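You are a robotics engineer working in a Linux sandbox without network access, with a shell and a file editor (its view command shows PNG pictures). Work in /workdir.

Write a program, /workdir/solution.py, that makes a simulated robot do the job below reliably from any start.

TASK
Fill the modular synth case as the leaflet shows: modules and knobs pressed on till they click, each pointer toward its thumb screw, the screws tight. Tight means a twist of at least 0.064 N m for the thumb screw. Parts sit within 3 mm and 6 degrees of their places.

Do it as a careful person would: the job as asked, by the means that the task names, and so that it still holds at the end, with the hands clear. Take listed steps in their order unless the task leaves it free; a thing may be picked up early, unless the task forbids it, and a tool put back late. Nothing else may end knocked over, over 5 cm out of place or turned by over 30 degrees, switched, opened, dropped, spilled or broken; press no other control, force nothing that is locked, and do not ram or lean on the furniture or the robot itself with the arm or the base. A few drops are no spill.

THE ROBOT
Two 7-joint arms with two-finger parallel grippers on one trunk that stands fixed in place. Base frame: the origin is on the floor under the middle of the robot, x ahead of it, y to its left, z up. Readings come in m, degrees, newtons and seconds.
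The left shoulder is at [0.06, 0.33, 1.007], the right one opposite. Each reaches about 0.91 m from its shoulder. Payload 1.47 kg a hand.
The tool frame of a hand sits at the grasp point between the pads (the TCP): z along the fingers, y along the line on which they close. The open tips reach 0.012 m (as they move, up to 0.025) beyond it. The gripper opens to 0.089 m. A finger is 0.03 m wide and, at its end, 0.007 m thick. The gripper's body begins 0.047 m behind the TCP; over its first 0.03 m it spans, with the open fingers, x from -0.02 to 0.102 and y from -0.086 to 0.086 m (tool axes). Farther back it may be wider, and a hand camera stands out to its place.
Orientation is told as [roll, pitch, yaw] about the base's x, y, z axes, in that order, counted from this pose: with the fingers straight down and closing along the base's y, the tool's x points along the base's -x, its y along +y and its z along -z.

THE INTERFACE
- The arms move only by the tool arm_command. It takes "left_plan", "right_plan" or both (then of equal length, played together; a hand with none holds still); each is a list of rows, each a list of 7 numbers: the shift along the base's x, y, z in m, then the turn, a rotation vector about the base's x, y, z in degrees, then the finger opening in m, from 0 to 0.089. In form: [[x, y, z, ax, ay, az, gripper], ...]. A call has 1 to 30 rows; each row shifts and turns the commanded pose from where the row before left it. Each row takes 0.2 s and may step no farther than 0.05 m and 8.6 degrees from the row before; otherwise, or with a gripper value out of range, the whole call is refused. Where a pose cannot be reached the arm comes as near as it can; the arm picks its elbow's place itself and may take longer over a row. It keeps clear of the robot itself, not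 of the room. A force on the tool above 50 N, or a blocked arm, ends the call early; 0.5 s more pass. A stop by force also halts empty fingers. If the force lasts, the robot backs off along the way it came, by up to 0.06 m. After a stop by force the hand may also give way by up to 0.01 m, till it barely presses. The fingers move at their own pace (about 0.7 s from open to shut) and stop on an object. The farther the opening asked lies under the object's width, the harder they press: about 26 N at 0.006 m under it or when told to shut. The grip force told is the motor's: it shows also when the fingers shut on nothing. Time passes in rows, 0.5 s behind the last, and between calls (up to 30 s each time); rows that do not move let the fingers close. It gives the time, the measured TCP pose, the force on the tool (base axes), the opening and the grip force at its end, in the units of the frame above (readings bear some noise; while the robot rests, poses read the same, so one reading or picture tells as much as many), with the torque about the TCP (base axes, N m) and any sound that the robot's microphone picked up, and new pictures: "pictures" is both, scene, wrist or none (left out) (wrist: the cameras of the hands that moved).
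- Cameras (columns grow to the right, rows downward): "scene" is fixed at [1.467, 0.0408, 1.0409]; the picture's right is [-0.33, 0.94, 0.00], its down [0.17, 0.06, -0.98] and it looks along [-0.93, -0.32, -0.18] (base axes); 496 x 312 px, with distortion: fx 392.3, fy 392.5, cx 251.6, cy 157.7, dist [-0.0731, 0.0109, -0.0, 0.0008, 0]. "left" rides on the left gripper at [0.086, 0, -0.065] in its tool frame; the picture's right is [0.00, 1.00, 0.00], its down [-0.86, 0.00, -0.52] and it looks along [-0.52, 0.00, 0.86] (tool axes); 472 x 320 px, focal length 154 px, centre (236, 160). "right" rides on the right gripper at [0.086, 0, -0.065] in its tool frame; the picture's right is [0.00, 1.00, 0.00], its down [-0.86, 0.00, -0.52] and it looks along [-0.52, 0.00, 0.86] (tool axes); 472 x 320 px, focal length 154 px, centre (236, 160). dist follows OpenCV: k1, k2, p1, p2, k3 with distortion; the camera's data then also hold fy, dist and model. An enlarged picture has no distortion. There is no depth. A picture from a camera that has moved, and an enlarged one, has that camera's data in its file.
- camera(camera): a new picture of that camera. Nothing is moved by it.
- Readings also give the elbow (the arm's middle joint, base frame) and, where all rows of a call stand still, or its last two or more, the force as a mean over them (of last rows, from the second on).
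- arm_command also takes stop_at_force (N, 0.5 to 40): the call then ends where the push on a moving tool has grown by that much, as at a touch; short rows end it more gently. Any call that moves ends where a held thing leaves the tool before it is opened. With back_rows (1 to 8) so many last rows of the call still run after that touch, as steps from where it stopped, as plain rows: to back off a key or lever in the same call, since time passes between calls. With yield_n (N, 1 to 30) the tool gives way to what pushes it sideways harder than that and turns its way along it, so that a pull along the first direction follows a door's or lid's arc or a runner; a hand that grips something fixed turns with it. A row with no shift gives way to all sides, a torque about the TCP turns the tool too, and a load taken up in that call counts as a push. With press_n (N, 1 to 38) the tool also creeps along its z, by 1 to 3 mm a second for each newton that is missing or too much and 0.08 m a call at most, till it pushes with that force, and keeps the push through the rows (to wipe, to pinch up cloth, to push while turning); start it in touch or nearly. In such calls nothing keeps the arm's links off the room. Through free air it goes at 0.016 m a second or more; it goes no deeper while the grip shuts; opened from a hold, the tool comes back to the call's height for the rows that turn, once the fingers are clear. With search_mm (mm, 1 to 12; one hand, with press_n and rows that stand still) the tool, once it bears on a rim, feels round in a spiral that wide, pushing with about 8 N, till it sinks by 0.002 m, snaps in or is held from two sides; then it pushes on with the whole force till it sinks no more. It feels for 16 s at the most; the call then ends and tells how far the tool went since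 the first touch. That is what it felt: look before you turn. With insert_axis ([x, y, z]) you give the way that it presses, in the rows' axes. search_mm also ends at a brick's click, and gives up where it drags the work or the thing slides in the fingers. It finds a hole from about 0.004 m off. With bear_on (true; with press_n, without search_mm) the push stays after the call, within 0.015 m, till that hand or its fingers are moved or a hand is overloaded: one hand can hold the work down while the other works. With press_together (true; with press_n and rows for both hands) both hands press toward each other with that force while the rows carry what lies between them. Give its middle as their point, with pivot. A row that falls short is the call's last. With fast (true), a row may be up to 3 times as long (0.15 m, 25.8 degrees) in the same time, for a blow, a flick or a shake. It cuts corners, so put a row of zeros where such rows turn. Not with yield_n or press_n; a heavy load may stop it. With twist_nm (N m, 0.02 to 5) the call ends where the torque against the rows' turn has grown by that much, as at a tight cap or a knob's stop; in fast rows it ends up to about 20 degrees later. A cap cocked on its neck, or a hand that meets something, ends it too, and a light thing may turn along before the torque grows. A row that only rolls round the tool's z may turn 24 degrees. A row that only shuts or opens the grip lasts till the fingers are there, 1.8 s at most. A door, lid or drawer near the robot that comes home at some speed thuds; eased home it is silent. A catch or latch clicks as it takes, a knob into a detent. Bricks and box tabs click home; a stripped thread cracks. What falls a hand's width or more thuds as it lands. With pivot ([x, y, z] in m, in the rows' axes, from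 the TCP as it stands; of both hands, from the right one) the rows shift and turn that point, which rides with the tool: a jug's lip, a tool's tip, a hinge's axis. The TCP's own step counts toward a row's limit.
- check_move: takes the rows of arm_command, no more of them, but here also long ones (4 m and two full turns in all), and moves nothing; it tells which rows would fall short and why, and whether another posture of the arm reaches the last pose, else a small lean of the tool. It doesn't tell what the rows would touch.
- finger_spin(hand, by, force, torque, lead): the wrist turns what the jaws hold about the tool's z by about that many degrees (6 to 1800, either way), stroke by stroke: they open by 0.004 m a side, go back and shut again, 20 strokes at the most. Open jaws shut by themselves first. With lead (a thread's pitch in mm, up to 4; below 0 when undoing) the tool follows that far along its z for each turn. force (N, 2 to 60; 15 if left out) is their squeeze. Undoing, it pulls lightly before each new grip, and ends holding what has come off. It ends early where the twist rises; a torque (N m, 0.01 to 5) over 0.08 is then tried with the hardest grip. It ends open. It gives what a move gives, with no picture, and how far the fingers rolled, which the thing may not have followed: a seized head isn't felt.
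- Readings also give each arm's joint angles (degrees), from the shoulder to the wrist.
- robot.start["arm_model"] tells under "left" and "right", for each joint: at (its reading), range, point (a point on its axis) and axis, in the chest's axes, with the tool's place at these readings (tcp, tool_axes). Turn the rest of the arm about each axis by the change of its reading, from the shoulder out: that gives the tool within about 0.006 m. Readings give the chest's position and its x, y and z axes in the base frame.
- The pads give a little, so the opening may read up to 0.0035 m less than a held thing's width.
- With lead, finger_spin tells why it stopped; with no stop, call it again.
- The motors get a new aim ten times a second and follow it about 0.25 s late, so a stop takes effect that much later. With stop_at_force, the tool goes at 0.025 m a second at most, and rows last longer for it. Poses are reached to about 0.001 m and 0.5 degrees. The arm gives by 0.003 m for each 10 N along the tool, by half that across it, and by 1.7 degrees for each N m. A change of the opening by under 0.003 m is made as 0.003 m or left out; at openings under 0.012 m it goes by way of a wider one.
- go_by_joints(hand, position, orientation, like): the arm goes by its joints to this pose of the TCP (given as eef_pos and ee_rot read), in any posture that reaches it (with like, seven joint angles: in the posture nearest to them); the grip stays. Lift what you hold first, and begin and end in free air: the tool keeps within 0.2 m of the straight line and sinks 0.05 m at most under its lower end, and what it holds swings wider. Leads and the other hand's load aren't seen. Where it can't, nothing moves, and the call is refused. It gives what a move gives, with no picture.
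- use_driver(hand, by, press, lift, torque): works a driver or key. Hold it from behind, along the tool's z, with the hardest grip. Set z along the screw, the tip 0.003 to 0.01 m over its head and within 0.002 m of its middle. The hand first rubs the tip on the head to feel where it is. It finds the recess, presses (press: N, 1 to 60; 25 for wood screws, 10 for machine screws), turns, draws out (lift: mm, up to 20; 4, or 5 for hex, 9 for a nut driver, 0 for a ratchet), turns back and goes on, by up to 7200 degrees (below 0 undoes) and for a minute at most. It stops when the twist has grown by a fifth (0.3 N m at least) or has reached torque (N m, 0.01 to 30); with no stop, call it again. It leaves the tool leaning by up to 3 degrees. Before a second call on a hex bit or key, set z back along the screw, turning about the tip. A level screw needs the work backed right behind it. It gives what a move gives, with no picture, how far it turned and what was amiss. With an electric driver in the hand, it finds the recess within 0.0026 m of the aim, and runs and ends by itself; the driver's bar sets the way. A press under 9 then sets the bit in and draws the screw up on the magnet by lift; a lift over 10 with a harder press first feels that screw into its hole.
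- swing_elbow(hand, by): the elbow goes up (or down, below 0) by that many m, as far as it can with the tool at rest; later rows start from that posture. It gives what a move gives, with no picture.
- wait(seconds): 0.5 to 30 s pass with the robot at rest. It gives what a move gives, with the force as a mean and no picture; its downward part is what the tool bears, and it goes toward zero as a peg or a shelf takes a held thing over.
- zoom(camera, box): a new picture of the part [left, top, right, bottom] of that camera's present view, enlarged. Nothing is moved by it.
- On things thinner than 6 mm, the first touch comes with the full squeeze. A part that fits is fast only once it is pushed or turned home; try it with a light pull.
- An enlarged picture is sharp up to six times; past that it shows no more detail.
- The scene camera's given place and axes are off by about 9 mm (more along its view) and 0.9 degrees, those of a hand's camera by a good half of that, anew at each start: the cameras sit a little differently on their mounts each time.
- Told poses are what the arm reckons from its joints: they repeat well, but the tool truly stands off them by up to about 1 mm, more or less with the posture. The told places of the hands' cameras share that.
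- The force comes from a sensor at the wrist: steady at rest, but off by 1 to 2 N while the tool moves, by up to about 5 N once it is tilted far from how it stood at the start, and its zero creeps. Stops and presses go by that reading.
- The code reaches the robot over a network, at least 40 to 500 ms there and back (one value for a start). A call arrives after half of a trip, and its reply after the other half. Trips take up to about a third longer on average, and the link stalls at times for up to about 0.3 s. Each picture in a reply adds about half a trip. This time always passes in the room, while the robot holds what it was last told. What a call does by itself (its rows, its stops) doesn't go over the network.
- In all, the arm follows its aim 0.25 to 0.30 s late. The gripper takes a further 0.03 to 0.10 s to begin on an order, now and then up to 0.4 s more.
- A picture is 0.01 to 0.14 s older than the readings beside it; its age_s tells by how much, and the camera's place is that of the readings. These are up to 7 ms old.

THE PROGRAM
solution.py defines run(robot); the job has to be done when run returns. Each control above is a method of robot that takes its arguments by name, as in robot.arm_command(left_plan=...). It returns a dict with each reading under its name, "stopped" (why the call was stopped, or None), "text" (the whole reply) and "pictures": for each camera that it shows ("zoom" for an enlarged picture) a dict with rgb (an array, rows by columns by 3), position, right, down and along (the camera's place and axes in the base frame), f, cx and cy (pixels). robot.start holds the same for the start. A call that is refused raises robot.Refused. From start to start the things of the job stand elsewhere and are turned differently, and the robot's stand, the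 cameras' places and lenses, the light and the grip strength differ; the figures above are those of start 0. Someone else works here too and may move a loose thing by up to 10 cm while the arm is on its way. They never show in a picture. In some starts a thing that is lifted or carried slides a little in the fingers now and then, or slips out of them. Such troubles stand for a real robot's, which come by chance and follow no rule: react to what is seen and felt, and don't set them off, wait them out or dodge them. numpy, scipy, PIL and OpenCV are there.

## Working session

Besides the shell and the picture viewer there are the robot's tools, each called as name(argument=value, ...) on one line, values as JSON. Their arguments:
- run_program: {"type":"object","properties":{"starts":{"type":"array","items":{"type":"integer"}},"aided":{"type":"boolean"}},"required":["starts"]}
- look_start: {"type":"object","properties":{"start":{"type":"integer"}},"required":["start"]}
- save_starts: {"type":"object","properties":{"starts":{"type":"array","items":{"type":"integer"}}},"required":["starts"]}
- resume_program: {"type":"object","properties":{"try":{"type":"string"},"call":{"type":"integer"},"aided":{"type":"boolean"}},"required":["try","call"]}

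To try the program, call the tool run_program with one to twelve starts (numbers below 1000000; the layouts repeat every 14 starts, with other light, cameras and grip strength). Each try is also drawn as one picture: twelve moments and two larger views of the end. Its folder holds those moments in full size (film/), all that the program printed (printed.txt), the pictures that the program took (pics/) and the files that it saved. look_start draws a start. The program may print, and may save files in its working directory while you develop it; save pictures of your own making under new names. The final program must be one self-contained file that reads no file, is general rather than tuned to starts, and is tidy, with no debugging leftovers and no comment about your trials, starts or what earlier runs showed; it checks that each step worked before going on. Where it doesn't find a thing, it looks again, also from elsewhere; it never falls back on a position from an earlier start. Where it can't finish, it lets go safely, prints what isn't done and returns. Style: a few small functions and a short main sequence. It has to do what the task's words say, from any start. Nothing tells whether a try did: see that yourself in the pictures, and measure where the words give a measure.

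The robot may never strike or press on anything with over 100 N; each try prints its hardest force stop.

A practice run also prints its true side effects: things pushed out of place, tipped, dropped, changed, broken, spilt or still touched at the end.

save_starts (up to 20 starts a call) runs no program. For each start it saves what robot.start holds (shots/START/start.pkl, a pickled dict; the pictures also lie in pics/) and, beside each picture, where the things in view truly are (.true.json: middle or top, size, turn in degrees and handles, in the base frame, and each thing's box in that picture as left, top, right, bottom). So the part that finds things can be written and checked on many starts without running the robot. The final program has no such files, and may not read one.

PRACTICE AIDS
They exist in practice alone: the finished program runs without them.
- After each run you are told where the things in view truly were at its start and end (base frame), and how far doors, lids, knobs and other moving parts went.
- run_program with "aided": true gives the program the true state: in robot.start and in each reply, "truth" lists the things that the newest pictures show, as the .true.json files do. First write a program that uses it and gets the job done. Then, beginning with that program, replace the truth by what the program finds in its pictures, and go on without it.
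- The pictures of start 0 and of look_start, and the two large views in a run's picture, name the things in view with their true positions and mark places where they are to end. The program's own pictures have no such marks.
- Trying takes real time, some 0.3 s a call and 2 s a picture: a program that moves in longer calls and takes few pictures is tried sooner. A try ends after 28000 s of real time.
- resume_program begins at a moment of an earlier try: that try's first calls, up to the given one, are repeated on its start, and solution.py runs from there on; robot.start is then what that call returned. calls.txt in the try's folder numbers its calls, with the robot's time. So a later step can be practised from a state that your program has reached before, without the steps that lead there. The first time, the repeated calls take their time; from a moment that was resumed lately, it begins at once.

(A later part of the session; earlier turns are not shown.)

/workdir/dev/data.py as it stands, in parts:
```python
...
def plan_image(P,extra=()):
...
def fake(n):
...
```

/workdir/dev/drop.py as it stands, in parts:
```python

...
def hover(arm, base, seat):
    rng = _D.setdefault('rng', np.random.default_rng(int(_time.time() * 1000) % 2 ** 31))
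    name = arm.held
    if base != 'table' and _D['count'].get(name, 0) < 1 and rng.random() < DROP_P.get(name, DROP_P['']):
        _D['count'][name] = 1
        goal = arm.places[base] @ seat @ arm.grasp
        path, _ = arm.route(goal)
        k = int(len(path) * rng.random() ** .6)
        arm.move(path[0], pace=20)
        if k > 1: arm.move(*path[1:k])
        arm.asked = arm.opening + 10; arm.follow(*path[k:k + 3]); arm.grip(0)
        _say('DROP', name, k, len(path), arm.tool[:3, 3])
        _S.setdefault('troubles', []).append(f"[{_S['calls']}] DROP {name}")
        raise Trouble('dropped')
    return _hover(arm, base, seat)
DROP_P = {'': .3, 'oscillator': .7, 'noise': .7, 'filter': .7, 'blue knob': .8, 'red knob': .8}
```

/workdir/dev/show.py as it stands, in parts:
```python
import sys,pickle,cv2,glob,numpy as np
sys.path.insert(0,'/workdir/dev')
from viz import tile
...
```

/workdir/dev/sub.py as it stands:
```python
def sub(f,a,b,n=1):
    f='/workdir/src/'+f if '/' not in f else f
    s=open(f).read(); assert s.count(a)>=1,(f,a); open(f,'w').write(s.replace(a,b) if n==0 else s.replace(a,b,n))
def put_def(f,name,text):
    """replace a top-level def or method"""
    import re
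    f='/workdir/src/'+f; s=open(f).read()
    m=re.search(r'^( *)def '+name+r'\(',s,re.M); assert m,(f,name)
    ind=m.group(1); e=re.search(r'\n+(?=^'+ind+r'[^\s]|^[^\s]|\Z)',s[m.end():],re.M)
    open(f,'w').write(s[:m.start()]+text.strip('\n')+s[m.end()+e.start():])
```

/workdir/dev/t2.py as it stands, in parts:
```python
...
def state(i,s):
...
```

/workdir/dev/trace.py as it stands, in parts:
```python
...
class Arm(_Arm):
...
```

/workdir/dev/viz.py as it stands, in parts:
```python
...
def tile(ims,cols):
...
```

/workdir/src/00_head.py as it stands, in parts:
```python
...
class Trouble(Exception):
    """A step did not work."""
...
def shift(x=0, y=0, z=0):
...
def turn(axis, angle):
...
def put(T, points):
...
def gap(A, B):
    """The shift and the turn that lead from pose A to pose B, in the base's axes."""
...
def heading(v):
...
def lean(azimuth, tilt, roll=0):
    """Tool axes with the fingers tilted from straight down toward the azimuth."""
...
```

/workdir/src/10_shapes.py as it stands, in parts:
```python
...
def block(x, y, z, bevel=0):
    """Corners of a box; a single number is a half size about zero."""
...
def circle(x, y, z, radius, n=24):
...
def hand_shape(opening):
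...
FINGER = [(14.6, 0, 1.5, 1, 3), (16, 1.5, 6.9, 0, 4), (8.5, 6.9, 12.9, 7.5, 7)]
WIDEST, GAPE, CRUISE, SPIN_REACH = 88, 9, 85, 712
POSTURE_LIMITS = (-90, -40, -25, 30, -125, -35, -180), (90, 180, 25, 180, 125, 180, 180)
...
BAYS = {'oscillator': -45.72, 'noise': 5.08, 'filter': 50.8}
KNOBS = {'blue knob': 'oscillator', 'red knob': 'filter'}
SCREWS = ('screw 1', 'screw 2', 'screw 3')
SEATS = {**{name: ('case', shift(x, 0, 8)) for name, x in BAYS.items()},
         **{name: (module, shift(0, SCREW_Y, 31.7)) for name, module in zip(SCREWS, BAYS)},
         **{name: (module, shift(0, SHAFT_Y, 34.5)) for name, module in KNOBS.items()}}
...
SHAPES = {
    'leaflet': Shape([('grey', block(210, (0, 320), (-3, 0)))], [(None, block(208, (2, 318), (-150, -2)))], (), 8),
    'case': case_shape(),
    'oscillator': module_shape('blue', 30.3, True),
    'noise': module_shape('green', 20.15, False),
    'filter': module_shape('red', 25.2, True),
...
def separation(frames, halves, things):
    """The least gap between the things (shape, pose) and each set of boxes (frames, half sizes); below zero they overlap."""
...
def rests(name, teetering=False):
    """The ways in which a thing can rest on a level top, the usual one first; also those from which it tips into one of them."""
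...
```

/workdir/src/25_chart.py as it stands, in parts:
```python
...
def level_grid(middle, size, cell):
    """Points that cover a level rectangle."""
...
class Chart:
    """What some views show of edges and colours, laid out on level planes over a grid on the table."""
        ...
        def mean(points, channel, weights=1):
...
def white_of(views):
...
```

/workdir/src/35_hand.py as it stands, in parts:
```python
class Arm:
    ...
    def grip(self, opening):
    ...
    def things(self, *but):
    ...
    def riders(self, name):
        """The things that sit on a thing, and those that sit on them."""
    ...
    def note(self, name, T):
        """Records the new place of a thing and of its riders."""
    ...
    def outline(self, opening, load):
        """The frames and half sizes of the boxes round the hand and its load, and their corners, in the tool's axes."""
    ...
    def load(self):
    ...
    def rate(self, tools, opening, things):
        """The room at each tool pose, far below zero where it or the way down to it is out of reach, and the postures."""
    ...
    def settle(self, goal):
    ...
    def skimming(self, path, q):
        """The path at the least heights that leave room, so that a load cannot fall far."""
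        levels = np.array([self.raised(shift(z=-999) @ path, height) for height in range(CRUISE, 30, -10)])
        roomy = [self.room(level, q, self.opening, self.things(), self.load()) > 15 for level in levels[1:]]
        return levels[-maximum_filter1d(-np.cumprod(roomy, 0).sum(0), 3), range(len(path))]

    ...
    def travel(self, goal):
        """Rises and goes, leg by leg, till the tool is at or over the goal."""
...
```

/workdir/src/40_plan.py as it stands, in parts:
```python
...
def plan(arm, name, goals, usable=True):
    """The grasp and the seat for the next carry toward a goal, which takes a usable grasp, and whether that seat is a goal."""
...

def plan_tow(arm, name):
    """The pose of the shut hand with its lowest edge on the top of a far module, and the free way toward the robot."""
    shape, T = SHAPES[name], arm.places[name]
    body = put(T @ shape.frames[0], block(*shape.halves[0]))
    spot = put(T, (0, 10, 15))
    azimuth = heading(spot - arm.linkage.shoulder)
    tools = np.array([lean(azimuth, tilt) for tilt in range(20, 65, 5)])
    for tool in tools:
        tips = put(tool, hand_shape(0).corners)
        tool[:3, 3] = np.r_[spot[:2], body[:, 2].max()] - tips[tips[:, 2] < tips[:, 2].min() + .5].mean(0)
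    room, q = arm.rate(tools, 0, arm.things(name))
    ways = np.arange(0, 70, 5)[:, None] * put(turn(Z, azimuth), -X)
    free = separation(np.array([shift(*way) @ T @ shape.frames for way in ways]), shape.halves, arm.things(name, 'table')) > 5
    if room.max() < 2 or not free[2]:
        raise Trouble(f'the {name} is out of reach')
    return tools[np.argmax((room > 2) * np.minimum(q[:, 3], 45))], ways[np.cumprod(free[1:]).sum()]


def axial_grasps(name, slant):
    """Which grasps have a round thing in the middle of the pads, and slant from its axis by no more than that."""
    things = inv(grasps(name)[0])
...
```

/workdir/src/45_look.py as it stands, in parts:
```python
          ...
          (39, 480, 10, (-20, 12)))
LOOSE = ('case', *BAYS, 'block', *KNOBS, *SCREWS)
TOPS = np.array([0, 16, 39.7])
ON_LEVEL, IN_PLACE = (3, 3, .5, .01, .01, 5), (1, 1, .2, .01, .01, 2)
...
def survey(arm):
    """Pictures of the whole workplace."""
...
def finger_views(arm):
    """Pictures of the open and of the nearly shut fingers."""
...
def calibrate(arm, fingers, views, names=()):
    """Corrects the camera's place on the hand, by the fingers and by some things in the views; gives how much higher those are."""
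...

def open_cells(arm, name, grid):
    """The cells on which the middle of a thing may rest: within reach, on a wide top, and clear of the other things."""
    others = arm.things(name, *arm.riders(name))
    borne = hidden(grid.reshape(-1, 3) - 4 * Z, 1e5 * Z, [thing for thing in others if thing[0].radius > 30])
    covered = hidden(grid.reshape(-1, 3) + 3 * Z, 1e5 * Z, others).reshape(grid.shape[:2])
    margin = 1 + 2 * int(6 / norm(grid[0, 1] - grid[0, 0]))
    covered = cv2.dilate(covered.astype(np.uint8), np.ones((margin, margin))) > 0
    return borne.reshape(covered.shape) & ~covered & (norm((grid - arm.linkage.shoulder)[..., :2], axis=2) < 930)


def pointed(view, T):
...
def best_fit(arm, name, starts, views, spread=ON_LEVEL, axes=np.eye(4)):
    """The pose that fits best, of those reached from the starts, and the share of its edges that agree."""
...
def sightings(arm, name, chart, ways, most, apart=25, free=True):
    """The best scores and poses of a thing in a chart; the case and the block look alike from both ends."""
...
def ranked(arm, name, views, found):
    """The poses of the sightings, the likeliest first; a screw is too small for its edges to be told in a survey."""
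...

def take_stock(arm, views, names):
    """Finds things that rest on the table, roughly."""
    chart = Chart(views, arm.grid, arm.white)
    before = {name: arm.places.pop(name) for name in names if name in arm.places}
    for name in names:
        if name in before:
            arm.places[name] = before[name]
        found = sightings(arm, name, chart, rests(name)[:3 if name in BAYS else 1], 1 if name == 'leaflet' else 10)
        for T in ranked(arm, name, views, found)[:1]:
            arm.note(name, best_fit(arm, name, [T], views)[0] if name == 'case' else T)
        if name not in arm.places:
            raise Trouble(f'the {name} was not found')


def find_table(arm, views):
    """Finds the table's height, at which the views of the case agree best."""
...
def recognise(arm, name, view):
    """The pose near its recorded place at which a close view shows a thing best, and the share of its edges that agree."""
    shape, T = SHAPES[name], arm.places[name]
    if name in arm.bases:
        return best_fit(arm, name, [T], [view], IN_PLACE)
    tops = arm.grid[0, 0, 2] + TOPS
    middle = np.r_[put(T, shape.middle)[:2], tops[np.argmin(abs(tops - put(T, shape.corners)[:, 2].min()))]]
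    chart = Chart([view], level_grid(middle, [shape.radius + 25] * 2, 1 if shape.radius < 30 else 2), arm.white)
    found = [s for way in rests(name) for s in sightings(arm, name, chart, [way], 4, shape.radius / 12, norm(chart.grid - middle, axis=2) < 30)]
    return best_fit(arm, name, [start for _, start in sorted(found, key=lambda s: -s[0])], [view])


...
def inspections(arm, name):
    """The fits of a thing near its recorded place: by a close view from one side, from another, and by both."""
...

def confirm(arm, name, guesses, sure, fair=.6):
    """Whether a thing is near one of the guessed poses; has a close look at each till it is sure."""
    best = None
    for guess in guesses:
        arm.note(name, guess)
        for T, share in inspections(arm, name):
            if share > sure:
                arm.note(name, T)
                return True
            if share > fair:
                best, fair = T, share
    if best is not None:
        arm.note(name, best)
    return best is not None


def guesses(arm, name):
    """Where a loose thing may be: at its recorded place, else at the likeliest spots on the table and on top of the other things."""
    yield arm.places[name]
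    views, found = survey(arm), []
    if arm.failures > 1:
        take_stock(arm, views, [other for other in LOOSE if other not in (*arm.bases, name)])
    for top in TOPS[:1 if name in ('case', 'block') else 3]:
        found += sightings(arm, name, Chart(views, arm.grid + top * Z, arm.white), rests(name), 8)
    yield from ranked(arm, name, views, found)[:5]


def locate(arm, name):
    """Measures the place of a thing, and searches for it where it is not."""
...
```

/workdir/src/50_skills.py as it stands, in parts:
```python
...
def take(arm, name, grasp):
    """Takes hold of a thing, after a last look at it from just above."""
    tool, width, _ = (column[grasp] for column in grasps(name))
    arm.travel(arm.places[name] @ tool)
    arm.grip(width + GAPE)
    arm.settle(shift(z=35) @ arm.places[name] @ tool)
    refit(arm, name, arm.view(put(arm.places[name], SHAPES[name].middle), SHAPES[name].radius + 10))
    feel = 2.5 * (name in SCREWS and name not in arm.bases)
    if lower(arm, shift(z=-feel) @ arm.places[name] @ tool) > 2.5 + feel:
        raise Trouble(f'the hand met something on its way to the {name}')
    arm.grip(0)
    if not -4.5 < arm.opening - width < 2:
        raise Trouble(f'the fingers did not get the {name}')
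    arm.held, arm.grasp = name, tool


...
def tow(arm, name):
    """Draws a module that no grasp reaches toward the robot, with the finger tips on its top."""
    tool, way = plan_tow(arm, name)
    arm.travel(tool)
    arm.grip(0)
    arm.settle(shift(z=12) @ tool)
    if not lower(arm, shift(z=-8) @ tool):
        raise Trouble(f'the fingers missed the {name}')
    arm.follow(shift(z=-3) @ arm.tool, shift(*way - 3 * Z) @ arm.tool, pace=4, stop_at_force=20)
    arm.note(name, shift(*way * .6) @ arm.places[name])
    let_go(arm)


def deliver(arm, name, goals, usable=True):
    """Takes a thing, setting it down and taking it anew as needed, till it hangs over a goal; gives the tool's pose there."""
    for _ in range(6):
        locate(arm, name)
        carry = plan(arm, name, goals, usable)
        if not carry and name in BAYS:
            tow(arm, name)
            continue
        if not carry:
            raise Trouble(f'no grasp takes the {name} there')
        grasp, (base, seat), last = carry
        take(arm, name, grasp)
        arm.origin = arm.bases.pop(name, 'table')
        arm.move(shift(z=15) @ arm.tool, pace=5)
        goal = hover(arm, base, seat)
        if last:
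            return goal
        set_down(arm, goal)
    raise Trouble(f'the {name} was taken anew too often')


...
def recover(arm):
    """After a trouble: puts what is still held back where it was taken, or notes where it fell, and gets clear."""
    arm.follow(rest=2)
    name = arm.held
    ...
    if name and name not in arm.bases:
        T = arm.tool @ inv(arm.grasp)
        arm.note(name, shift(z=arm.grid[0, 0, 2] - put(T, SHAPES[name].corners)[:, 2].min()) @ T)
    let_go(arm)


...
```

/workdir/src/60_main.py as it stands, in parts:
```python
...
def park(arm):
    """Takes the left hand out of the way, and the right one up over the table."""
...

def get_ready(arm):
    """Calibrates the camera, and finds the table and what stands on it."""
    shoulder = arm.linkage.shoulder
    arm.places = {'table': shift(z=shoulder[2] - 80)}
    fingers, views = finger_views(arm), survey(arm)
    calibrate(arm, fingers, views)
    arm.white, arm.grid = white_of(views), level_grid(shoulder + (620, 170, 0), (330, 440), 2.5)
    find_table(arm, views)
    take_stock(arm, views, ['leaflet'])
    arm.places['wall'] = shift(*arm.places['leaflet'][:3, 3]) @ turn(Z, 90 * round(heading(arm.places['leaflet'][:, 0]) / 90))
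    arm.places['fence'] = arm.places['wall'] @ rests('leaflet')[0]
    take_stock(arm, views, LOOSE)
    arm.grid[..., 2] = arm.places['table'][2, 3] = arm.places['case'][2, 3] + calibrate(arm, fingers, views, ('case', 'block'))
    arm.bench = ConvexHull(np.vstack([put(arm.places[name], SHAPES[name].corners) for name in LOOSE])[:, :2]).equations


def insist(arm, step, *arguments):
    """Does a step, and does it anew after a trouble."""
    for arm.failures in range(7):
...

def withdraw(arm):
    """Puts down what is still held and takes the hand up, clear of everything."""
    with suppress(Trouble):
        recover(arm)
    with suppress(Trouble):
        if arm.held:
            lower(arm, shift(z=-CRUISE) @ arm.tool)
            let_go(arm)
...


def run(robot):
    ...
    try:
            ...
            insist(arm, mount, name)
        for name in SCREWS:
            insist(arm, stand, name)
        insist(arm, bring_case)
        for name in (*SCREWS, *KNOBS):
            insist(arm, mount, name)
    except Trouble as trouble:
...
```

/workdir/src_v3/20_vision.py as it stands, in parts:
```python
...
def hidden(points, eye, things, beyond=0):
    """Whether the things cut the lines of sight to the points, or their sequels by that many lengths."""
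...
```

View /workdir/pics/a.png

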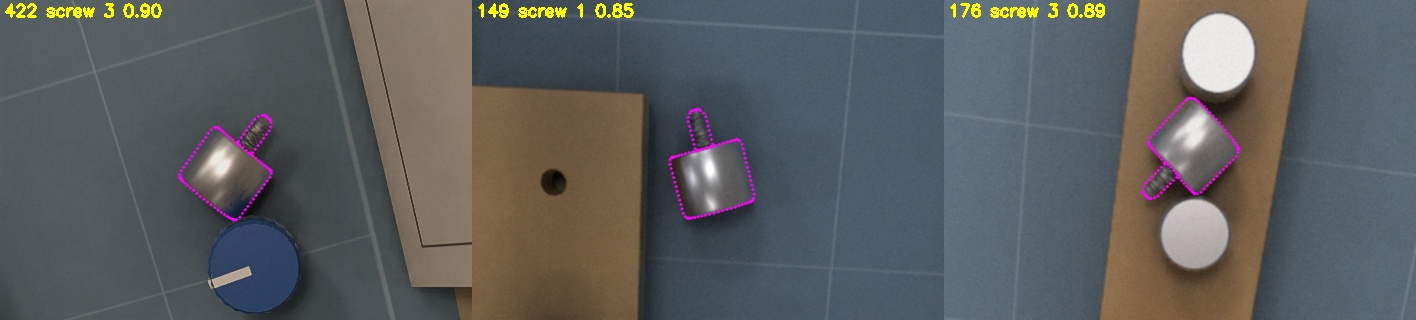

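```bash
cd /workdir && cp -r src src_v4 && python - <<'E'
import sys; sys.path.insert(0,'/workdir/dev')
from sub import *
put_def('35_hand.py','raised','''
    def cruise(self):
        """A height above the table that is clear of everything on it."""
        tops = [put(self.places[name], SHAPES[name].corners)[:, 2].max() for name in LOOSE if name in self.places and name != self.held]
        return max([0, *tops - self.places['table'][2, 3] - 60]) + 85

    def raised(self, tools, height=None):
        """The tool poses, lifted till the hand and its load are at a height above the table, or pass over everything."""
        tools = np.array(tools)
        lowest = (tools[:, 2, :3] @ self.outline(self.asked, self.load())[2].T).min(1)
        tools[:, 2, 3] = np.maximum(tools[:, 2, 3], self.places['table'][2, 3] + (height or self.cruise()) - lowest)
        return tools
''')
sub('35_hand.py',"for height in range(CRUISE, 30, -10)]","for height in np.linspace(self.cruise(), 25, 7)]")
sub('10_shapes.py',"WIDEST, GAPE, CRUISE, SPIN_REACH = 88, 9, 85, 712","WIDEST, GAPE, SPIN_REACH = 88, 9, 712")
sub('60_main.py',"shift(z=-CRUISE)","shift(z=-arm.cruise())")
sub('45_look.py',"LOOSE = ('case', *BAYS, 'block', *KNOBS, *SCREWS)\n","")
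sub('10_shapes.py',"SEATS = {**","LOOSE = ('case', *BAYS, 'block', *KNOBS, *SCREWS)\nSEATS = {**")
put_def('45_look.py','open_cells','''
def open_cells(arm, name, grid):
    """The cells on which the middle of a thing may rest: within reach, on a wide top, and clear of all but much smaller things."""
    others = [thing for thing in arm.things(name, *arm.riders(name)) if thing[0].radius > .6 * SHAPES[name].radius]
    borne = hidden(grid.reshape(-1, 3) - 4 * Z, 1e5 * Z, [thing for thing in others if thing[0].radius > 30])
    covered = hidden(grid.reshape(-1, 3) + 3 * Z, 1e5 * Z, others).reshape(grid.shape[:2])
    margin = 1 + 2 * int(6 / norm(grid[0, 1] - grid[0, 0]))
    covered = cv2.dilate(covered.astype(np.uint8), np.ones((margin, margin))) > 0
    return borne.reshape(covered.shape) & ~covered & (norm((grid - arm.linkage.shoulder)[..., :2], axis=2) < 930)
''')
put_def('45_look.py','take_stock','''
def take_stock(arm, views, names):
    """Finds things that rest on the table, roughly."""
    chart = Chart(views, arm.grid, arm.white)
    for name in names:
        found = sightings(arm, name, chart, rests(name)[:3 if name in BAYS else 1], 1 if name == 'leaflet' else 10)
        if not found:
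            raise Trouble(f'the {name} was not found')
        T = ranked(arm, name, views, found)[0]
        arm.places[name] = best_fit(arm, name, [T], views)[0] if name == 'case' else T
''')
sub('45_look.py',"""    if arm.failures > 1:
        take_stock(arm, views, [other for other in LOOSE if other not in (*arm.bases, name)])
""","")
put_def('45_look.py','confirm','''
def confirm(arm, name, guesses, sure, fair=.6):
    """Whether a thing is near one of the guessed poses; has a close look at each till it is sure."""
    best, found = arm.places[name], False
    for guess in guesses:
        arm.note(name, guess)
        for T, share in inspections(arm, name):
            if share > sure:
                arm.note(name, T)
                return True
            if share > fair:
                best, fair, found = T, share, True
    arm.note(name, best)
    return found
''')
sub('45_look.py',"[start for _, start in sorted(found, key=lambda s: -s[0])], [view])","[*(start for _, start in sorted(found, key=lambda s: -s[0])), T], [view])")
put_def('60_main.py','get_ready','''
def get_ready(arm):
    """Calibrates the camera, and finds the table and what stands on it."""
    shoulder = arm.linkage.shoulder
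    arm.places = {'table': shift(z=shoulder[2] - 80)}
    fingers, views = finger_views(arm), survey(arm)
    calibrate(arm, fingers, views)
    arm.white, arm.grid = white_of(views), level_grid(shoulder + (620, 170, 0), (330, 440), 2.5)
    find_table(arm, views)
    for _ in range(2):
        arm.places = {'table': arm.places['table']}
        take_stock(arm, views, ['leaflet'])
        arm.places['wall'] = shift(*arm.places['leaflet'][:3, 3]) @ turn(Z, 90 * round(heading(arm.places['leaflet'][:, 0]) / 90))
        arm.places['fence'] = arm.places['wall'] @ rests('leaflet')[0]
        take_stock(arm, views, LOOSE)
        arm.grid[..., 2] = arm.places['table'][2, 3] = arm.places['case'][2, 3] + calibrate(arm, fingers, views, ('case', 'block'))
    arm.bench = ConvexHull(np.vstack([put(arm.places[name], SHAPES[name].corners) for name in LOOSE])[:, :2]).equations
''')
put_def('40_plan.py','plan_tow','''
def plan_tow(arm, name):
    """The pose of the shut hand with its lowest edge on the top of a thing, and the way to a roomier and handier place."""
    shape, T = SHAPES[name], arm.places[name]
    body = put(T @ shape.frames[0], block(*shape.halves[0]))
    spot = body.mean(0) + 10 * (name in BAYS) * T[:3, 1]
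    tools = np.array([lean(heading(spot - arm.linkage.shoulder), tilt, roll) for tilt in range(0, 65, 5) for roll in (0, 45, -45, 90)])
    for tool in tools:
        tips = put(tool, hand_shape(0).corners)
        tool[:3, 3] = np.r_[spot[:2], body[:, 2].max()] - tips[tips[:, 2] < tips[:, 2].min() + .5].mean(0)
    room, q = arm.rate(tools, 0, arm.things(name))
    if room.max() < 2:
        raise Trouble(f'the {name} is out of reach')
    ways = (np.arange(10, 70 if name in BAYS else 35, 5)[:, None, None] * circle(0, 0, 0, 1)).reshape(-1, 3)
    gaps = separation(np.array([shift(*way) @ T @ shape.frames for way in ways]), shape.halves, arm.things(name, 'table'))
    squeeze = np.minimum.accumulate(gaps.reshape(-1, 24).clip(None, 5)).ravel()
    crowd = hidden((ways[:, None] + circle(*spot, 22)).reshape(-1, 3), 1e5 * Z, arm.things(name)).reshape(-1, 24).mean(1)
    distance = norm((spot + ways - arm.linkage.shoulder)[:, :2], axis=1)
    return tools[np.argmax((room > 2) * np.minimum(q[:, 3], 45))], ways[np.argmax(10 * squeeze - 100 * crowd - .2 * abs(distance - 540))]
''')
sub('50_skills.py','''    """Draws a module that no grasp reaches toward the robot, with the finger tips on its top."""''','''    """Draws a thing that no grasp reaches to a better place, with the finger tips on its top."""''')
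sub('50_skills.py','''        if not carry and name in BAYS:
            tow(arm, name)
            continue
        if not carry:
            raise Trouble(f'no grasp takes the {name} there')
''','''        if not carry:
            tow(arm, name)
            continue
''')
sub('50_skills.py',"""    arm.travel(arm.places[name] @ tool)
    arm.grip(width + GAPE)
    arm.settle(shift(z=35) @ arm.places[name] @ tool)
""","""    across = (arm.places[name] @ tool)[:3, 1]
    above = shift(*35 * (Z - across[2] * across)) @ arm.places[name] @ tool
    arm.travel(above)
    arm.grip(width + GAPE)
    arm.settle(above)
""")
sub('50_skills.py',"""        T = arm.tool @ inv(arm.grasp)
        arm.note(name, shift(z=arm.grid[0, 0, 2] - put(T, SHAPES[name].corners)[:, 2].min()) @ T)
""","""        fall = np.array([shift(z=-depth) @ arm.tool @ inv(arm.grasp) for depth in range(200)])
        arm.note(name, fall[np.argmax(separation(fall[:, None] @ SHAPES[name].frames, SHAPES[name].halves, arm.things()) < 3)])
""")
E
cat > dev/t8.py <<'E'
from t2 import *
for s,name in ((14,'screw 3'),(20,'screw 1'),(22,'screw 3')):
    I=ims(25,s);i=[i for i in I.values() if i['name']==name][-1];arm=state(i,s);arm.bench=fake(s%14).bench
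    arm.note(name,i['T']);T=i['T'];tool,way=plan_tow(arm,name);print(s,put(T,SHAPES[name].middle),T[:3,2],tool[:3,3],tool[:3,2],way,arm.cruise())
for s in range(14):
    arm=fake(s)
    if 'noise' in arm.places and not plan(arm,'noise',[SEATS['noise']]):
        tool,way=plan_tow(arm,'noise');print(s,arm.places['noise'][:3,3],tool[:3,2],way)
E
cd dev && python t8.py; cd ..; dev/tr.sh 25 17 300 312 200 | grep -v "^\[29" | tail -8; dev/tr.sh 25 22 88 100 200 | tail -12
```

```text
14 [ 518.85 -457.06  736.49] [-0.6  0.8 -0. ] [ 527.75 -451.48  769.84] [ 0.08 -0.02 -1.  ] [28.98 -7.76  0.  ] 85.10775491410027
20 [ 567.5  -302.72  737.31] [-0.95 -0.31 -0.  ] [ 563.69 -303.95  769.61] [ 0.  0. -1.] [28.98 -7.76  0.  ] 85.21465206540074
22 [ 539.91 -269.09  753.52] [ 0.78 -0.62  0.  ] [ 543.04 -271.58  785.83] [ 0.  0. -1.] [ 7.76 28.98  0.  ] 85.0395506328764
4 [ 849.31 -143.59  747.73] [ 0.49  0.11 -0.87] [-45.96 -45.96   0.  ]
5 [ 880.98 -153.3   747.73] [ 0.63  0.12 -0.77] [-62.79 -16.82   0.  ]
9 [ 944.76 -247.29  747.73] [ 0.76  0.08 -0.64] [-30.   -51.96   0.  ]
[304 t661] fit 195 noise no candidate
[304 t661] fit 196 noise 0.86 [ 755. -124.8 776.4] d [-64.9 -39.7 28.1 -3.3 167.4 -30.1]
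[304 t661] plan noise w12 c0.33 t25@-52 > t15@-60 table [ 554. -213.3 760.7] False 3.6s
[310 t678] fit 197 noise 0.84 [ 755.1 -125. 776.4] d [ 0.1 -0.3 -0. -0. -0. -0.4]
[311 t680] *  {'stop_at_force': 3} | stop: stopped in row 3 : touch F [-0.8, 2.0, 0.8] T [-0.23, -0.07, -0.02] p [0.7815, -0.1386, 0.8282] w 0.022 q [26.9, 64.9, -13.1, 45.1, -13.8, 63.9, 24.4] {'stop
[311 t680] !! TROUBLE the hand met something on its way to the noise
[311 t680] recover q [ 27. 65. -13. 45. -14. 64. 24.]
[312 t682] let_go q [ 27. 64. -13. 46. -14. 64. 24.]
[89 t186] fit 59 oscillator held 0.82 [ 720.2 -113.6 819.9] d [ 0. 0. -0.6 0.1 -0.2 0.1]
[92 t190] fit 60 case 0.58 [729.5 -67.8 751.9] d [0.2 0.1 0.1 0. 0. 0. ]
[93 t190] fit 61 oscillator held 0.85 [ 719. -112.3 812. ] d [ 0.1 0. 0.1 -0.1 0.1 -0.1]
[95 t195] *  {'stop_at_force': 3} | stop: stopped in row 7 : touch F [0.0, 0.5, 0.4] T [-0.06, -0.07, 0.01] p [0.7388, -0.1164, 0.8253] w 0.0259 q [21.5, 56.0, -6.2, 57.1, 2.9, 62.8, 29.5]
[96 t212] *  {'press_n': 25, 'search_mm': 3, 'insert_axis': [0, 0, -1]} | stop: F [-2.6, 1.2, 5.7] T [-0.05, -0.08, 0.02] p [0.7384, -0.1186, 0.8241] w 0.0259 q [21.1, 54.8, -5.7, 59.7, 2.8, 60.6, 28.
[97 t214] *  {'stop_at_force': 25} | stop: stopped in row 6 : touch F [-1.0, 1.8, 2.3] T [-0.06, -0.05, -0.03] p [0.7388, -0.1187, 0.8235] w 0.0259 q [20.8, 55.3, -5.5, 58.7, 2.9, 61.5, 28.3]
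[98 t231] *  {'press_n': 32, 'search_mm': 3, 'insert_axis': [0, 0, -1]} | stop: stopped in row 2 : it sank and bears again, or is held from two sides F [0.2, 0.3, 1.3] T [-0.09, 0.08, 0.02] p [0.7341,
[99 t233] *  {'stop_at_force': 32} | stop: stopped in row 7 : touch F [-1.0, -1.5, 0.3] T [-0.26, 0.03, -0.04] p [0.7346, -0.1359, 0.8154] w 0.0259 q [14.5, 51.2, -0.5, 67.8, 8.6, 54.7, 21.5]
[99 t233] !! TROUBLE the oscillator did not click
[99 t233] recover q [14. 51. -0. 68. 9. 55. 22.]
```

```bash
cd /workdir && python - <<'E'
import sys; sys.path.insert(0,'/workdir/dev')
from sub import *
put_def('40_plan.py','tow_pose','') if False else None
put_def('40_plan.py','plan_tow','''
def fingertip_pose(arm, name):
    """The pose of the shut hand with its lowest edge on the top of a thing, and the posture for it."""
    body = put(arm.places[name] @ SHAPES[name].frames[0], block(*SHAPES[name].halves[0]))
    spot = np.r_[body.mean(0)[:2] + 10 * (name in BAYS) * arm.places[name][:2, 1], body[:, 2].max()]
    tools = np.array([lean(heading(spot - arm.linkage.shoulder), tilt, roll) for tilt in range(0, 65, 5) for roll in (0, 45, -45, 90)])
    for tool in tools:
        tips = put(tool, hand_shape(0).corners)
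        tool[:3, 3] = spot - tips[tips[:, 2] < tips[:, 2].min() + .5].mean(0)
    room, q = arm.rate(tools, 0, arm.things(name))
    if room.max() < 2:
        raise Trouble(f'the {name} is out of reach')
    best = np.argmax((room > 2) * np.minimum(q[:, 3], 45))
    return tools[best], q[best]


def plan_tow(arm, name):
    """Where the finger tips take a thing, and the shift that draws it to a roomier and handier place."""
    shape, T, others = SHAPES[name], arm.places[name], arm.things(name, 'table')
    tool, q = fingertip_pose(arm, name)
    ways = np.array([shift(*way) for length in range(10, 70 if name in BAYS else 35, 5) for way in circle(0, 0, 0, length)])
    gaps = np.minimum(separation(ways[:, None] @ T @ shape.frames, shape.halves, others), arm.room(ways @ tool, np.tile(q, (len(ways), 1)), 0, others))
    squeeze = np.minimum.accumulate(gaps.reshape(-1, 24).clip(None, 5)).ravel()
    ends = ways[:, :3, 3] + put(T, shape.middle)
    crowd = hidden((ends[:, None] + circle(0, 0, 0, 24)).reshape(-1, 3), 1e5 * Z, others).reshape(-1, 24).mean(1)
    distance = norm((ends - arm.linkage.shoulder)[:, :2], axis=1)
    return tool, ways[np.argmax(10 * squeeze - 100 * crowd - .2 * abs(distance - 540)), :3, 3]
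''')
E
cd dev && python t8.py; cd ..
cat > dev/e13.py <<'E'

# ---- test of towing small things
def _tst(arm, name, a):
    locate(arm, name); A = arm.places[name]; m = put(A, SHAPES[name].middle)
    tool, q = fingertip_pose(arm, name)
    base = heading(A[:3, 2]) if abs(A[2, 2]) < .5 else 0
    way = put(turn(Z, base + a), 30 * X)
    if way[:2] @ (np.array([600, -200]) - m[:2]) < 0: way = -way
    global plan_tow
    plan_tow = lambda arm, name: (tool, way)
    tow(arm, name); locate(arm, name); B = arm.places[name]
    print(name, a, 'way', way.round(), 'moved', (put(B, SHAPES[name].middle) - m).round(), 'turn', gap(A, B)[3:].round())
def _run(robot):
    arm = Arm(robot); park(arm); insist(arm, get_ready)
    for name, a in (('screw 1', 0), ('screw 2', 90), ('screw 3', 45), ('blue knob', 0)):
        try: _tst(arm, name, a)
        except Trouble as e: print(name, e); recover(arm)
E
./build.sh dev/trace.py dev/e13.py
```

```text
14 [ 518.85 -457.06  736.49] [-0.6  0.8 -0. ] [ 527.75 -451.48  769.84] [ 0.08 -0.02 -1.  ] [28.98 -7.76  0.  ] 85.10775491410027
20 [ 567.5  -302.72  737.31] [-0.95 -0.31 -0.  ] [ 563.69 -303.95  769.61] [ 0.  0. -1.] [30.  0.  0.] 85.21465206540074
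22 [ 539.91 -269.09  753.52] [ 0.78 -0.62  0.  ] [ 543.04 -271.58  785.83] [ 0.  0. -1.] [ 7.76 28.98  0.  ] 85.0395506328764
4 [ 849.31 -143.59  747.73] [ 0.49  0.11 -0.87] [-45.96 -45.96   0.  ]
5 [ 880.98 -153.3   747.73] [ 0.63  0.12 -0.77] [-62.79 -16.82   0.  ]
9 [ 944.76 -247.29  747.73] [ 0.76  0.08 -0.64] [ -3.88 -14.49   0.  ]
```

run_program(starts=[16,22])

```text
start 16: the program ran to its end; ended at 193 s after 102 calls; force stops 0; side effects: none; picture: runs/026_start16/film.png
truly, at the start (base frame, m): modular synth case middle [0.776, -0.121, 0.752], turned -180.0 degrees; oscillator module middle [0.617, 0.033, 0.756], turned -167.0 degrees; noise module middle [0.74, -0.263, 0.75], turned 90.0 degrees; filter module middle [0.502, 0.093, 0.756], turned -146.0 degrees; thumb screw middle [0.502, -0.28, 0.738], turned 21.0 degrees; thumb screw middle [0.606, -0.133, 0.738], turned -29.0 degrees; thumb screw middle [0.44, -0.231, 0.738], turned 97.0 degrees; blue knob middle [0.608, -0.268, 0.738], turned 128.0 degrees; red knob middle [0.57, -0.082, 0.738], turned 95.0 degrees; screw block middle [0.525, -0.222, 0.738], turned 180.0 degrees; modular synth leaflet middle [0.709, -0.43, 0.863], turned 179.0 degrees
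truly, at the end (base frame, m): modular synth case middle [0.776, -0.121, 0.752], turned -180.0 degrees; oscillator module middle [0.617, 0.033, 0.756], turned -167.0 degrees; noise module middle [0.74, -0.263, 0.75], turned 90.0 degrees; filter module middle [0.502, 0.093, 0.756], turned -146.0 degrees; thumb screw middle [0.502, -0.284, 0.738], turned -64.0 degrees; thumb screw middle [0.599, -0.144, 0.738], turned -120.0 degrees; thumb screw middle [0.445, -0.226, 0.738], turned 1.0 degrees; blue knob middle [0.584, -0.268, 0.738], turned 128.0 degrees; red knob middle [0.57, -0.082, 0.738], turned 95.0 degrees; screw block middle [0.532, -0.221, 0.738], turned -178.0 degrees; modular synth leaflet middle [0.709, -0.43, 0.863], turned 179.0 degrees
screw 1 0 way [28. 10. -0.] moved [ 0. -5. -0.] turn [ 0. -0.  5.]
screw 2 90 way [-15. -26.  -0.] moved [ -8. -11.   0.] turn [-0. -0. -1.]
screw 3 45 way [ 24. -18.  -0.] moved [ 5.  5. -0.] turn [ 0.  0. -7.]
blue knob 0 way [-30.  -0.  -0.] moved [-24.   1.  -0.] turn [-0. -0. -0.]
None
troubles: None clock 192.4 calls 102

start 22: the program ran to its end; ended at 198 s after 91 calls; force stops 0; side effects: none; picture: runs/026_start22/film.png
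truly, at the start (base frame, m): modular synth case middle [0.726, -0.079, 0.752], turned 77.0 degrees; oscillator module middle [0.583, -0.073, 0.756], turned 176.0 degrees; noise module middle [0.87, -0.296, 0.75], turned 112.0 degrees; filter module middle [0.458, -0.156, 0.756], turned 170.0 degrees; thumb screw middle [0.556, 0.036, 0.738], turned 178.0 degrees; thumb screw middle [0.632, -0.282, 0.738], turned -8.0 degrees; thumb screw middle [0.761, -0.349, 0.738], turned -48.0 degrees; blue knob middle [0.726, -0.268, 0.738], turned 171.0 degrees; red knob middle [0.626, -0.339, 0.738], turned 124.0 degrees; modular synth leaflet middle [0.7, -0.484, 0.863], turned 180.0 degrees; screw block middle [0.525, -0.272, 0.738], turned 180.0 degrees
truly, at the end (base frame, m): modular synth case middle [0.726, -0.079, 0.752], turned 77.0 degrees; oscillator module middle [0.583, -0.073, 0.756], turned 176.0 degrees; noise module middle [0.87, -0.296, 0.75], turned 112.0 degrees; filter module middle [0.458, -0.156, 0.756], turned 170.0 degrees; thumb screw middle [0.556, 0.042, 0.738], turned 99.0 degrees; thumb screw middle [0.633, -0.271, 0.738], turned 83.0 degrees; thumb screw middle [0.756, -0.345, 0.738], turned -139.0 degrees; blue knob middle [0.698, -0.27, 0.738], turned 171.0 degrees; red knob middle [0.626, -0.339, 0.738], turned 124.0 degrees; screw block middle [0.525, -0.272, 0.738], turned 180.0 degrees; modular synth leaflet middle [0.7, -0.484, 0.863], turned 180.0 degrees; scrap tray middle [1.025, -0.275, 0.742], turned 180.0 degrees
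screw 1 0 way [-20.  23.  -0.] moved [-5.  3.  0.] turn [ 0.  0. -1.]
screw 2 90 way [ 4. 30.  0.] moved [ 1. 11. -0.] turn [-0. -0.  2.]
screw 3 45 way [-22. -20.  -0.] moved [-0.  5.  0.] turn [-0.  0. 11.]
blue knob 0 way [-30.  -0.  -0.] moved [-28.  -2.  -0.] turn [ 0.  0. -0.]
None
troubles: None clock 197.5 calls 91
```

```bash
cd /workdir && python - <<'E'
import sys; sys.path.insert(0,'/workdir/dev')
from sub import *
put_def('40_plan.py','plan_tow','''
def plan_tow(arm, name):
    """Where the finger tips take a thing, and the shift that draws it, or rolls it, to a roomier and handier place."""
    shape, T, others = SHAPES[name], arm.places[name], arm.things(name, 'table')
    tool, q = fingertip_pose(arm, name)
    ways = np.array([shift(*way) for length in range(10, 70 if name in BAYS else 30, 5) for way in circle(0, 0, 0, length)])
    room = arm.room(ways @ shift(z=-3) @ tool, np.tile(q, (len(ways), 1)), 0, others)
    room = np.minimum(room + 3, separation(ways[:, None] @ T @ shape.frames, shape.halves, others))
    squeeze = np.minimum.accumulate(room.reshape(-1, 24).clip(None, 4)).ravel()
    ways = ways[:, :3, 3]
    ends = ways + put(T, shape.middle)
    crowd = hidden((ends[:, None] + circle(0, 0, 0, 24)).reshape(-1, 3), 1e5 * Z, others).reshape(-1, 24).mean(1)
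    skid = (name not in BAYS) * abs(ways @ T[:3, 2]) / norm(ways, axis=1)
    distance = norm((ends - arm.linkage.shoulder)[:, :2], axis=1)
    return tool, ways[np.argmax(10 * squeeze - 100 * crowd - 60 * skid ** 2 - .2 * abs(distance - 540) + .1 * norm(ways, axis=1))]
''')
E
cd dev && python t8.py; python - <<'E'
from t2 import *
arm=fake(9);print({k:v[:3,3].round() for k,v in arm.places.items()}, heading(arm.places['case'][:3,0]))
cv2.imwrite('/workdir/pics/a.png',plan_image({k:v for k,v in arm.places.items() if k!='fence'}))
E
```

```text
14 [ 518.85 -457.06  736.49] [-0.6  0.8 -0. ] [ 527.75 -451.48  769.84] [ 0.08 -0.02 -1.  ] [21.65 12.5   0.  ] 85.10775491410027
20 [ 567.5  -302.72  737.31] [-0.95 -0.31 -0.  ] [ 563.69 -303.95  769.61] [ 0.  0. -1.] [  6.47 -24.15   0.  ] 85.21465206540074
22 [ 539.91 -269.09  753.52] [ 0.78 -0.62  0.  ] [ 543.04 -271.58  785.83] [ 0.  0. -1.] [ 6.47 24.15  0.  ] 85.0395506328764
4 [ 849.31 -143.59  747.73] [ 0.49  0.11 -0.87] [-45.96 -45.96   0.  ]
5 [ 880.98 -153.3   747.73] [ 0.63  0.12 -0.77] [-62.79 -16.82   0.  ]
9 [ 944.76 -247.29  747.73] [ 0.76  0.08 -0.64] [ -0. -65.   0.]
{'table': array([  0.,   0., 730.]), 'case': array([ 738., -287.,  730.]), 'oscillator': array([ 566., -255.,  730.]), 'noise': array([ 945., -247.,  748.]), 'filter': array([ 493., -234.,  730.]), 'screw 1': array([ 729., -411.,  738.]), 'screw 2': array([ 665., -409.,  738.]), 'screw 3': array([ 537., -438.,  738.]), 'blue knob': array([ 614., -442.,  730.]), 'red knob': array([698., -61., 730.]), 'block': array([ 525., -372.,  730.]), 'leaflet': array([ 691., -481.,  730.]), 'wall': array([ 691., -481.,  730.])} 180.0
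```

View /workdir/pics/a.png

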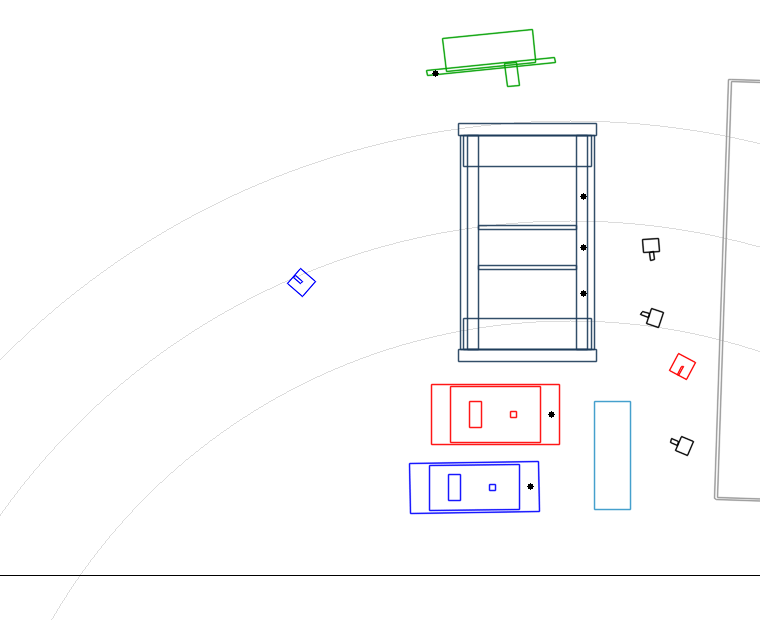

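```bash
cd /workdir/dev && python - <<'E'
from t2 import *
for s in (4,5,9):
    arm=fake(s);name='noise';tool,q=fingertip_pose(arm,name);others=arm.things(name,'table');T=arm.places[name];shape=SHAPES[name]
    a=heading(T[:3,3]-arm.linkage.shoulder)
    ways=np.array([shift(*put(turn(Z,a),-d*X)) for d in range(0,70,5)])
    print(s,q.round(),arm.room(ways @ shift(z=-3) @ tool, np.tile(q, (len(ways), 1)), 0, others).round(),separation(ways[:, None] @ T @ shape.frames, shape.halves, others).round())
E
cd ..; grep -h "tow\|plan noise" runs/019_start{4,5,9}/trace.txt runs/020_start5/trace.txt| cut -c1-120
```

```text
4 [ 13.  70.  -0.  47.   0.  33. -90.] [38. 35. 31. 28. 26. 23. 21. 19. 19. 19. 16. 16. 16. 16.] [ 38.  33.  28.  24.  22.  21.  20.  19.  14.   9.   4.  -1.  -6. -10.]
5 [11. 72. -0. 49. -0. 19.  0.] [45. 41. 38. 35. 32. 29. 26. 24. 22. 28. 27. 26. 25. 23.] [67. 63. 58. 53. 48. 44. 39. 34. 29. 25. 20. 20. 25. 23.]
9 [  6.  78.  -0.  46.   0.   6. -90.] [ 1.  1. -2. -5. -7. -7. -5. -3. -3. -3. -3. -3. -4. -7.] [ 22.  26.  21.  20.  17.  12.   7.   2.  -3.  -8. -13. -18. -13. -16.]
[58 t119] plan noise none
[58 t119] tow noise q [18. 58. -9. 50.  9. 58. -4.]
[69 t142] plan noise w12 c0.31 t30@32 > t30@90 table [538.8 -49.3 764.6] False 2.3s
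[92 t186] plan noise w12 c0.44 t55@-90 > t30@93 case [ 681.3 -122.9  800.9] True 0.1s
[133 t258] plan noise none
[133 t258] tow noise q [-10.  60.   8.  56.  -8.  34. -59.]
[228 t470] plan noise w12 c0.44 t55@83 > t30@-97 case [ 681.9 -206.4  802.2] True 0.1s
[261 t546] plan noise none
[261 t546] tow noise q [-11.  60.  11.  57. -12.  34. -57.]
[301 t636] plan noise none
[301 t636] tow noise q [ -9.  62.  11.  53. -11.  36. -58.]
[351 t748] plan noise w12 c0.44 t55@83 > t30@-97 case [ 681.9 -206.4  802.1] True 0.1s
[91 t175] plan noise none
[91 t175] tow noise q [ 6. 48. -1. 79.  2. 23. -1.]
[104 t199] plan noise w12 c0.38 t30@7 > t55@-60 table [ 602.  -134.3  791. ] False 2.1s
[124 t235] plan noise w12 c0.75 t0@-142 > t0@105 case [ 732.  -266.9  797.2] True 0.2s
[62 t123] plan noise none
[62 t123] tow noise q [15. 47. -5. 80.  7. 23. -3.]
[73 t146] plan noise w32 c0.47 t25@52 > t25@169 table [ 577.1 -162.4  762. ] False 1.5s
[92 t184] plan noise w12 c0.50 t65@-90 > t20@83 case [ 681.  -217.4  801.2] True 0.1s
```

```bash
cd /workdir && python - <<'E'
import sys; sys.path.insert(0,'/workdir/dev')
from sub import *
sub('40_plan.py',"""    tools = np.array([lean(heading(spot - arm.linkage.shoulder), tilt, roll) for tilt in range(0, 65, 5) for roll in (0, 45, -45, 90)])
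""","""    slants = product(range(20, 65, 5), [0]) if name in BAYS else product(range(0, 45, 5), (0, 45, -45, 90))
    tools = np.array([lean(heading(spot - arm.linkage.shoulder), tilt, roll) for tilt, roll in slants])
""")
sub('60_main.py',"""            insist(arm, stand, name)
        insist(arm, bring_case)
        for name in (*SCREWS, *KNOBS):
""","""            with suppress(Trouble):
                insist(arm, stand, name)
        insist(arm, bring_case)
        for name in (*sorted(SCREWS, key=lambda name: name not in arm.bases), *KNOBS):
""")
E
cd dev && python t8.py; cd ..; sed -n '/^def insist/,/^def mount/p' src/60_main.py
```

```text
14 [ 518.85 -457.06  736.49] [-0.6  0.8 -0. ] [ 527.75 -451.48  769.84] [ 0.08 -0.02 -1.  ] [21.65 12.5   0.  ] 85.10775491410027
20 [ 567.5  -302.72  737.31] [-0.95 -0.31 -0.  ] [ 563.69 -303.95  769.61] [ 0.  0. -1.] [  6.47 -24.15   0.  ] 85.21465206540074
22 [ 539.91 -269.09  753.52] [ 0.78 -0.62  0.  ] [ 543.04 -271.58  785.83] [ 0.  0. -1.] [ 6.47 24.15  0.  ] 85.0395506328764
4 [ 849.31 -143.59  747.73] [ 0.56  0.13 -0.82] [-45.96 -45.96   0.  ]
5 [ 880.98 -153.3   747.73] [ 0.63  0.12 -0.77] [-62.79 -16.82   0.  ]
9 [ 944.76 -247.29  747.73] [ 0.81  0.09 -0.57] [-32.5  -56.29   0.  ]
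def insist(arm, step, *arguments):
    """Does a step, and does it anew after a trouble."""
    for arm.failures in range(7):
        try:
            if arm.failures:
                recover(arm)
            return step(arm, *arguments)
        except Trouble as trouble:
            last = trouble
    raise last


def mount(arm, name):
```

```bash
cd /workdir && python - <<'E'
import sys; sys.path.insert(0,'/workdir/dev')
from sub import *
sub('60_main.py',"""        for name in SCREWS:
            with suppress(Trouble):
                insist(arm, stand, name)
""","""        stand_screws(arm)
""")
sub('60_main.py',"def withdraw(arm):",'''def stand_screws(arm):
    """Stands the screws in the block; one that cannot be got at now is left till the others are out of its way."""
    for name in SCREWS:
        try:
            insist(arm, stand, name)
        except Trouble:
            insist(arm, recover)


def withdraw(arm):''')
sub('/workdir/dev/drop.py',"rng.random() ** .6","rng.random()")
sub('/workdir/dev/drop.py',"'': .3, 'oscillator': .7, 'noise': .7, 'filter': .7","'': .4, 'oscillator': .5, 'noise': .5, 'filter': .5")
E
grep -h "DROP" runs/025_start25/trace.txt; grep -h "left the tool" runs/0[12]*/trace.txt | grep '\*' | sed 's/.*stopped in row \([0-9]*\).* p \(\[[^]]*\]\).*/\1 \2/' | tr '\n' ';'; ./build.sh dev/trace.py dev/drop.py
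```

```text
[45 t101] DROP oscillator 9 19 [ 709.3 -248.7  854.8]
[130 t244] DROP noise 9 15 [ 727.4 -249.6  853.7]
[334 t605] DROP screw 2 12 24 [ 436.8 -397.6  792.8]
6 [0.5932, -0.1681, 0.8775];11 [0.5699, 0.0295, 1.0839];1 [0.5794, -0.1579, 0.8764];5 [0.6656, -0.2078, 0.8447];9 [0.5338, -0.1802, 0.7918];5 [0.5996, -0.0568, 0.8263];4 [0.577, -0.0957, 0.8367];26 [0.5611, -0.2548, 0.8009];1 [0.4575, -0.0471, 0.824];21 [0.52, -0.2409, 0.7918];13 [0.5496, -0.1847, 0.7972];1 [0.4989, 0.0246, 0.8234];1 [0.499, 0.0246, 0.8233];7 [0.532, -0.1976, 0.7936];8 [0.5289, -0.0609, 0.7919];4 [0.6768, -0.0661, 0.7923];
```

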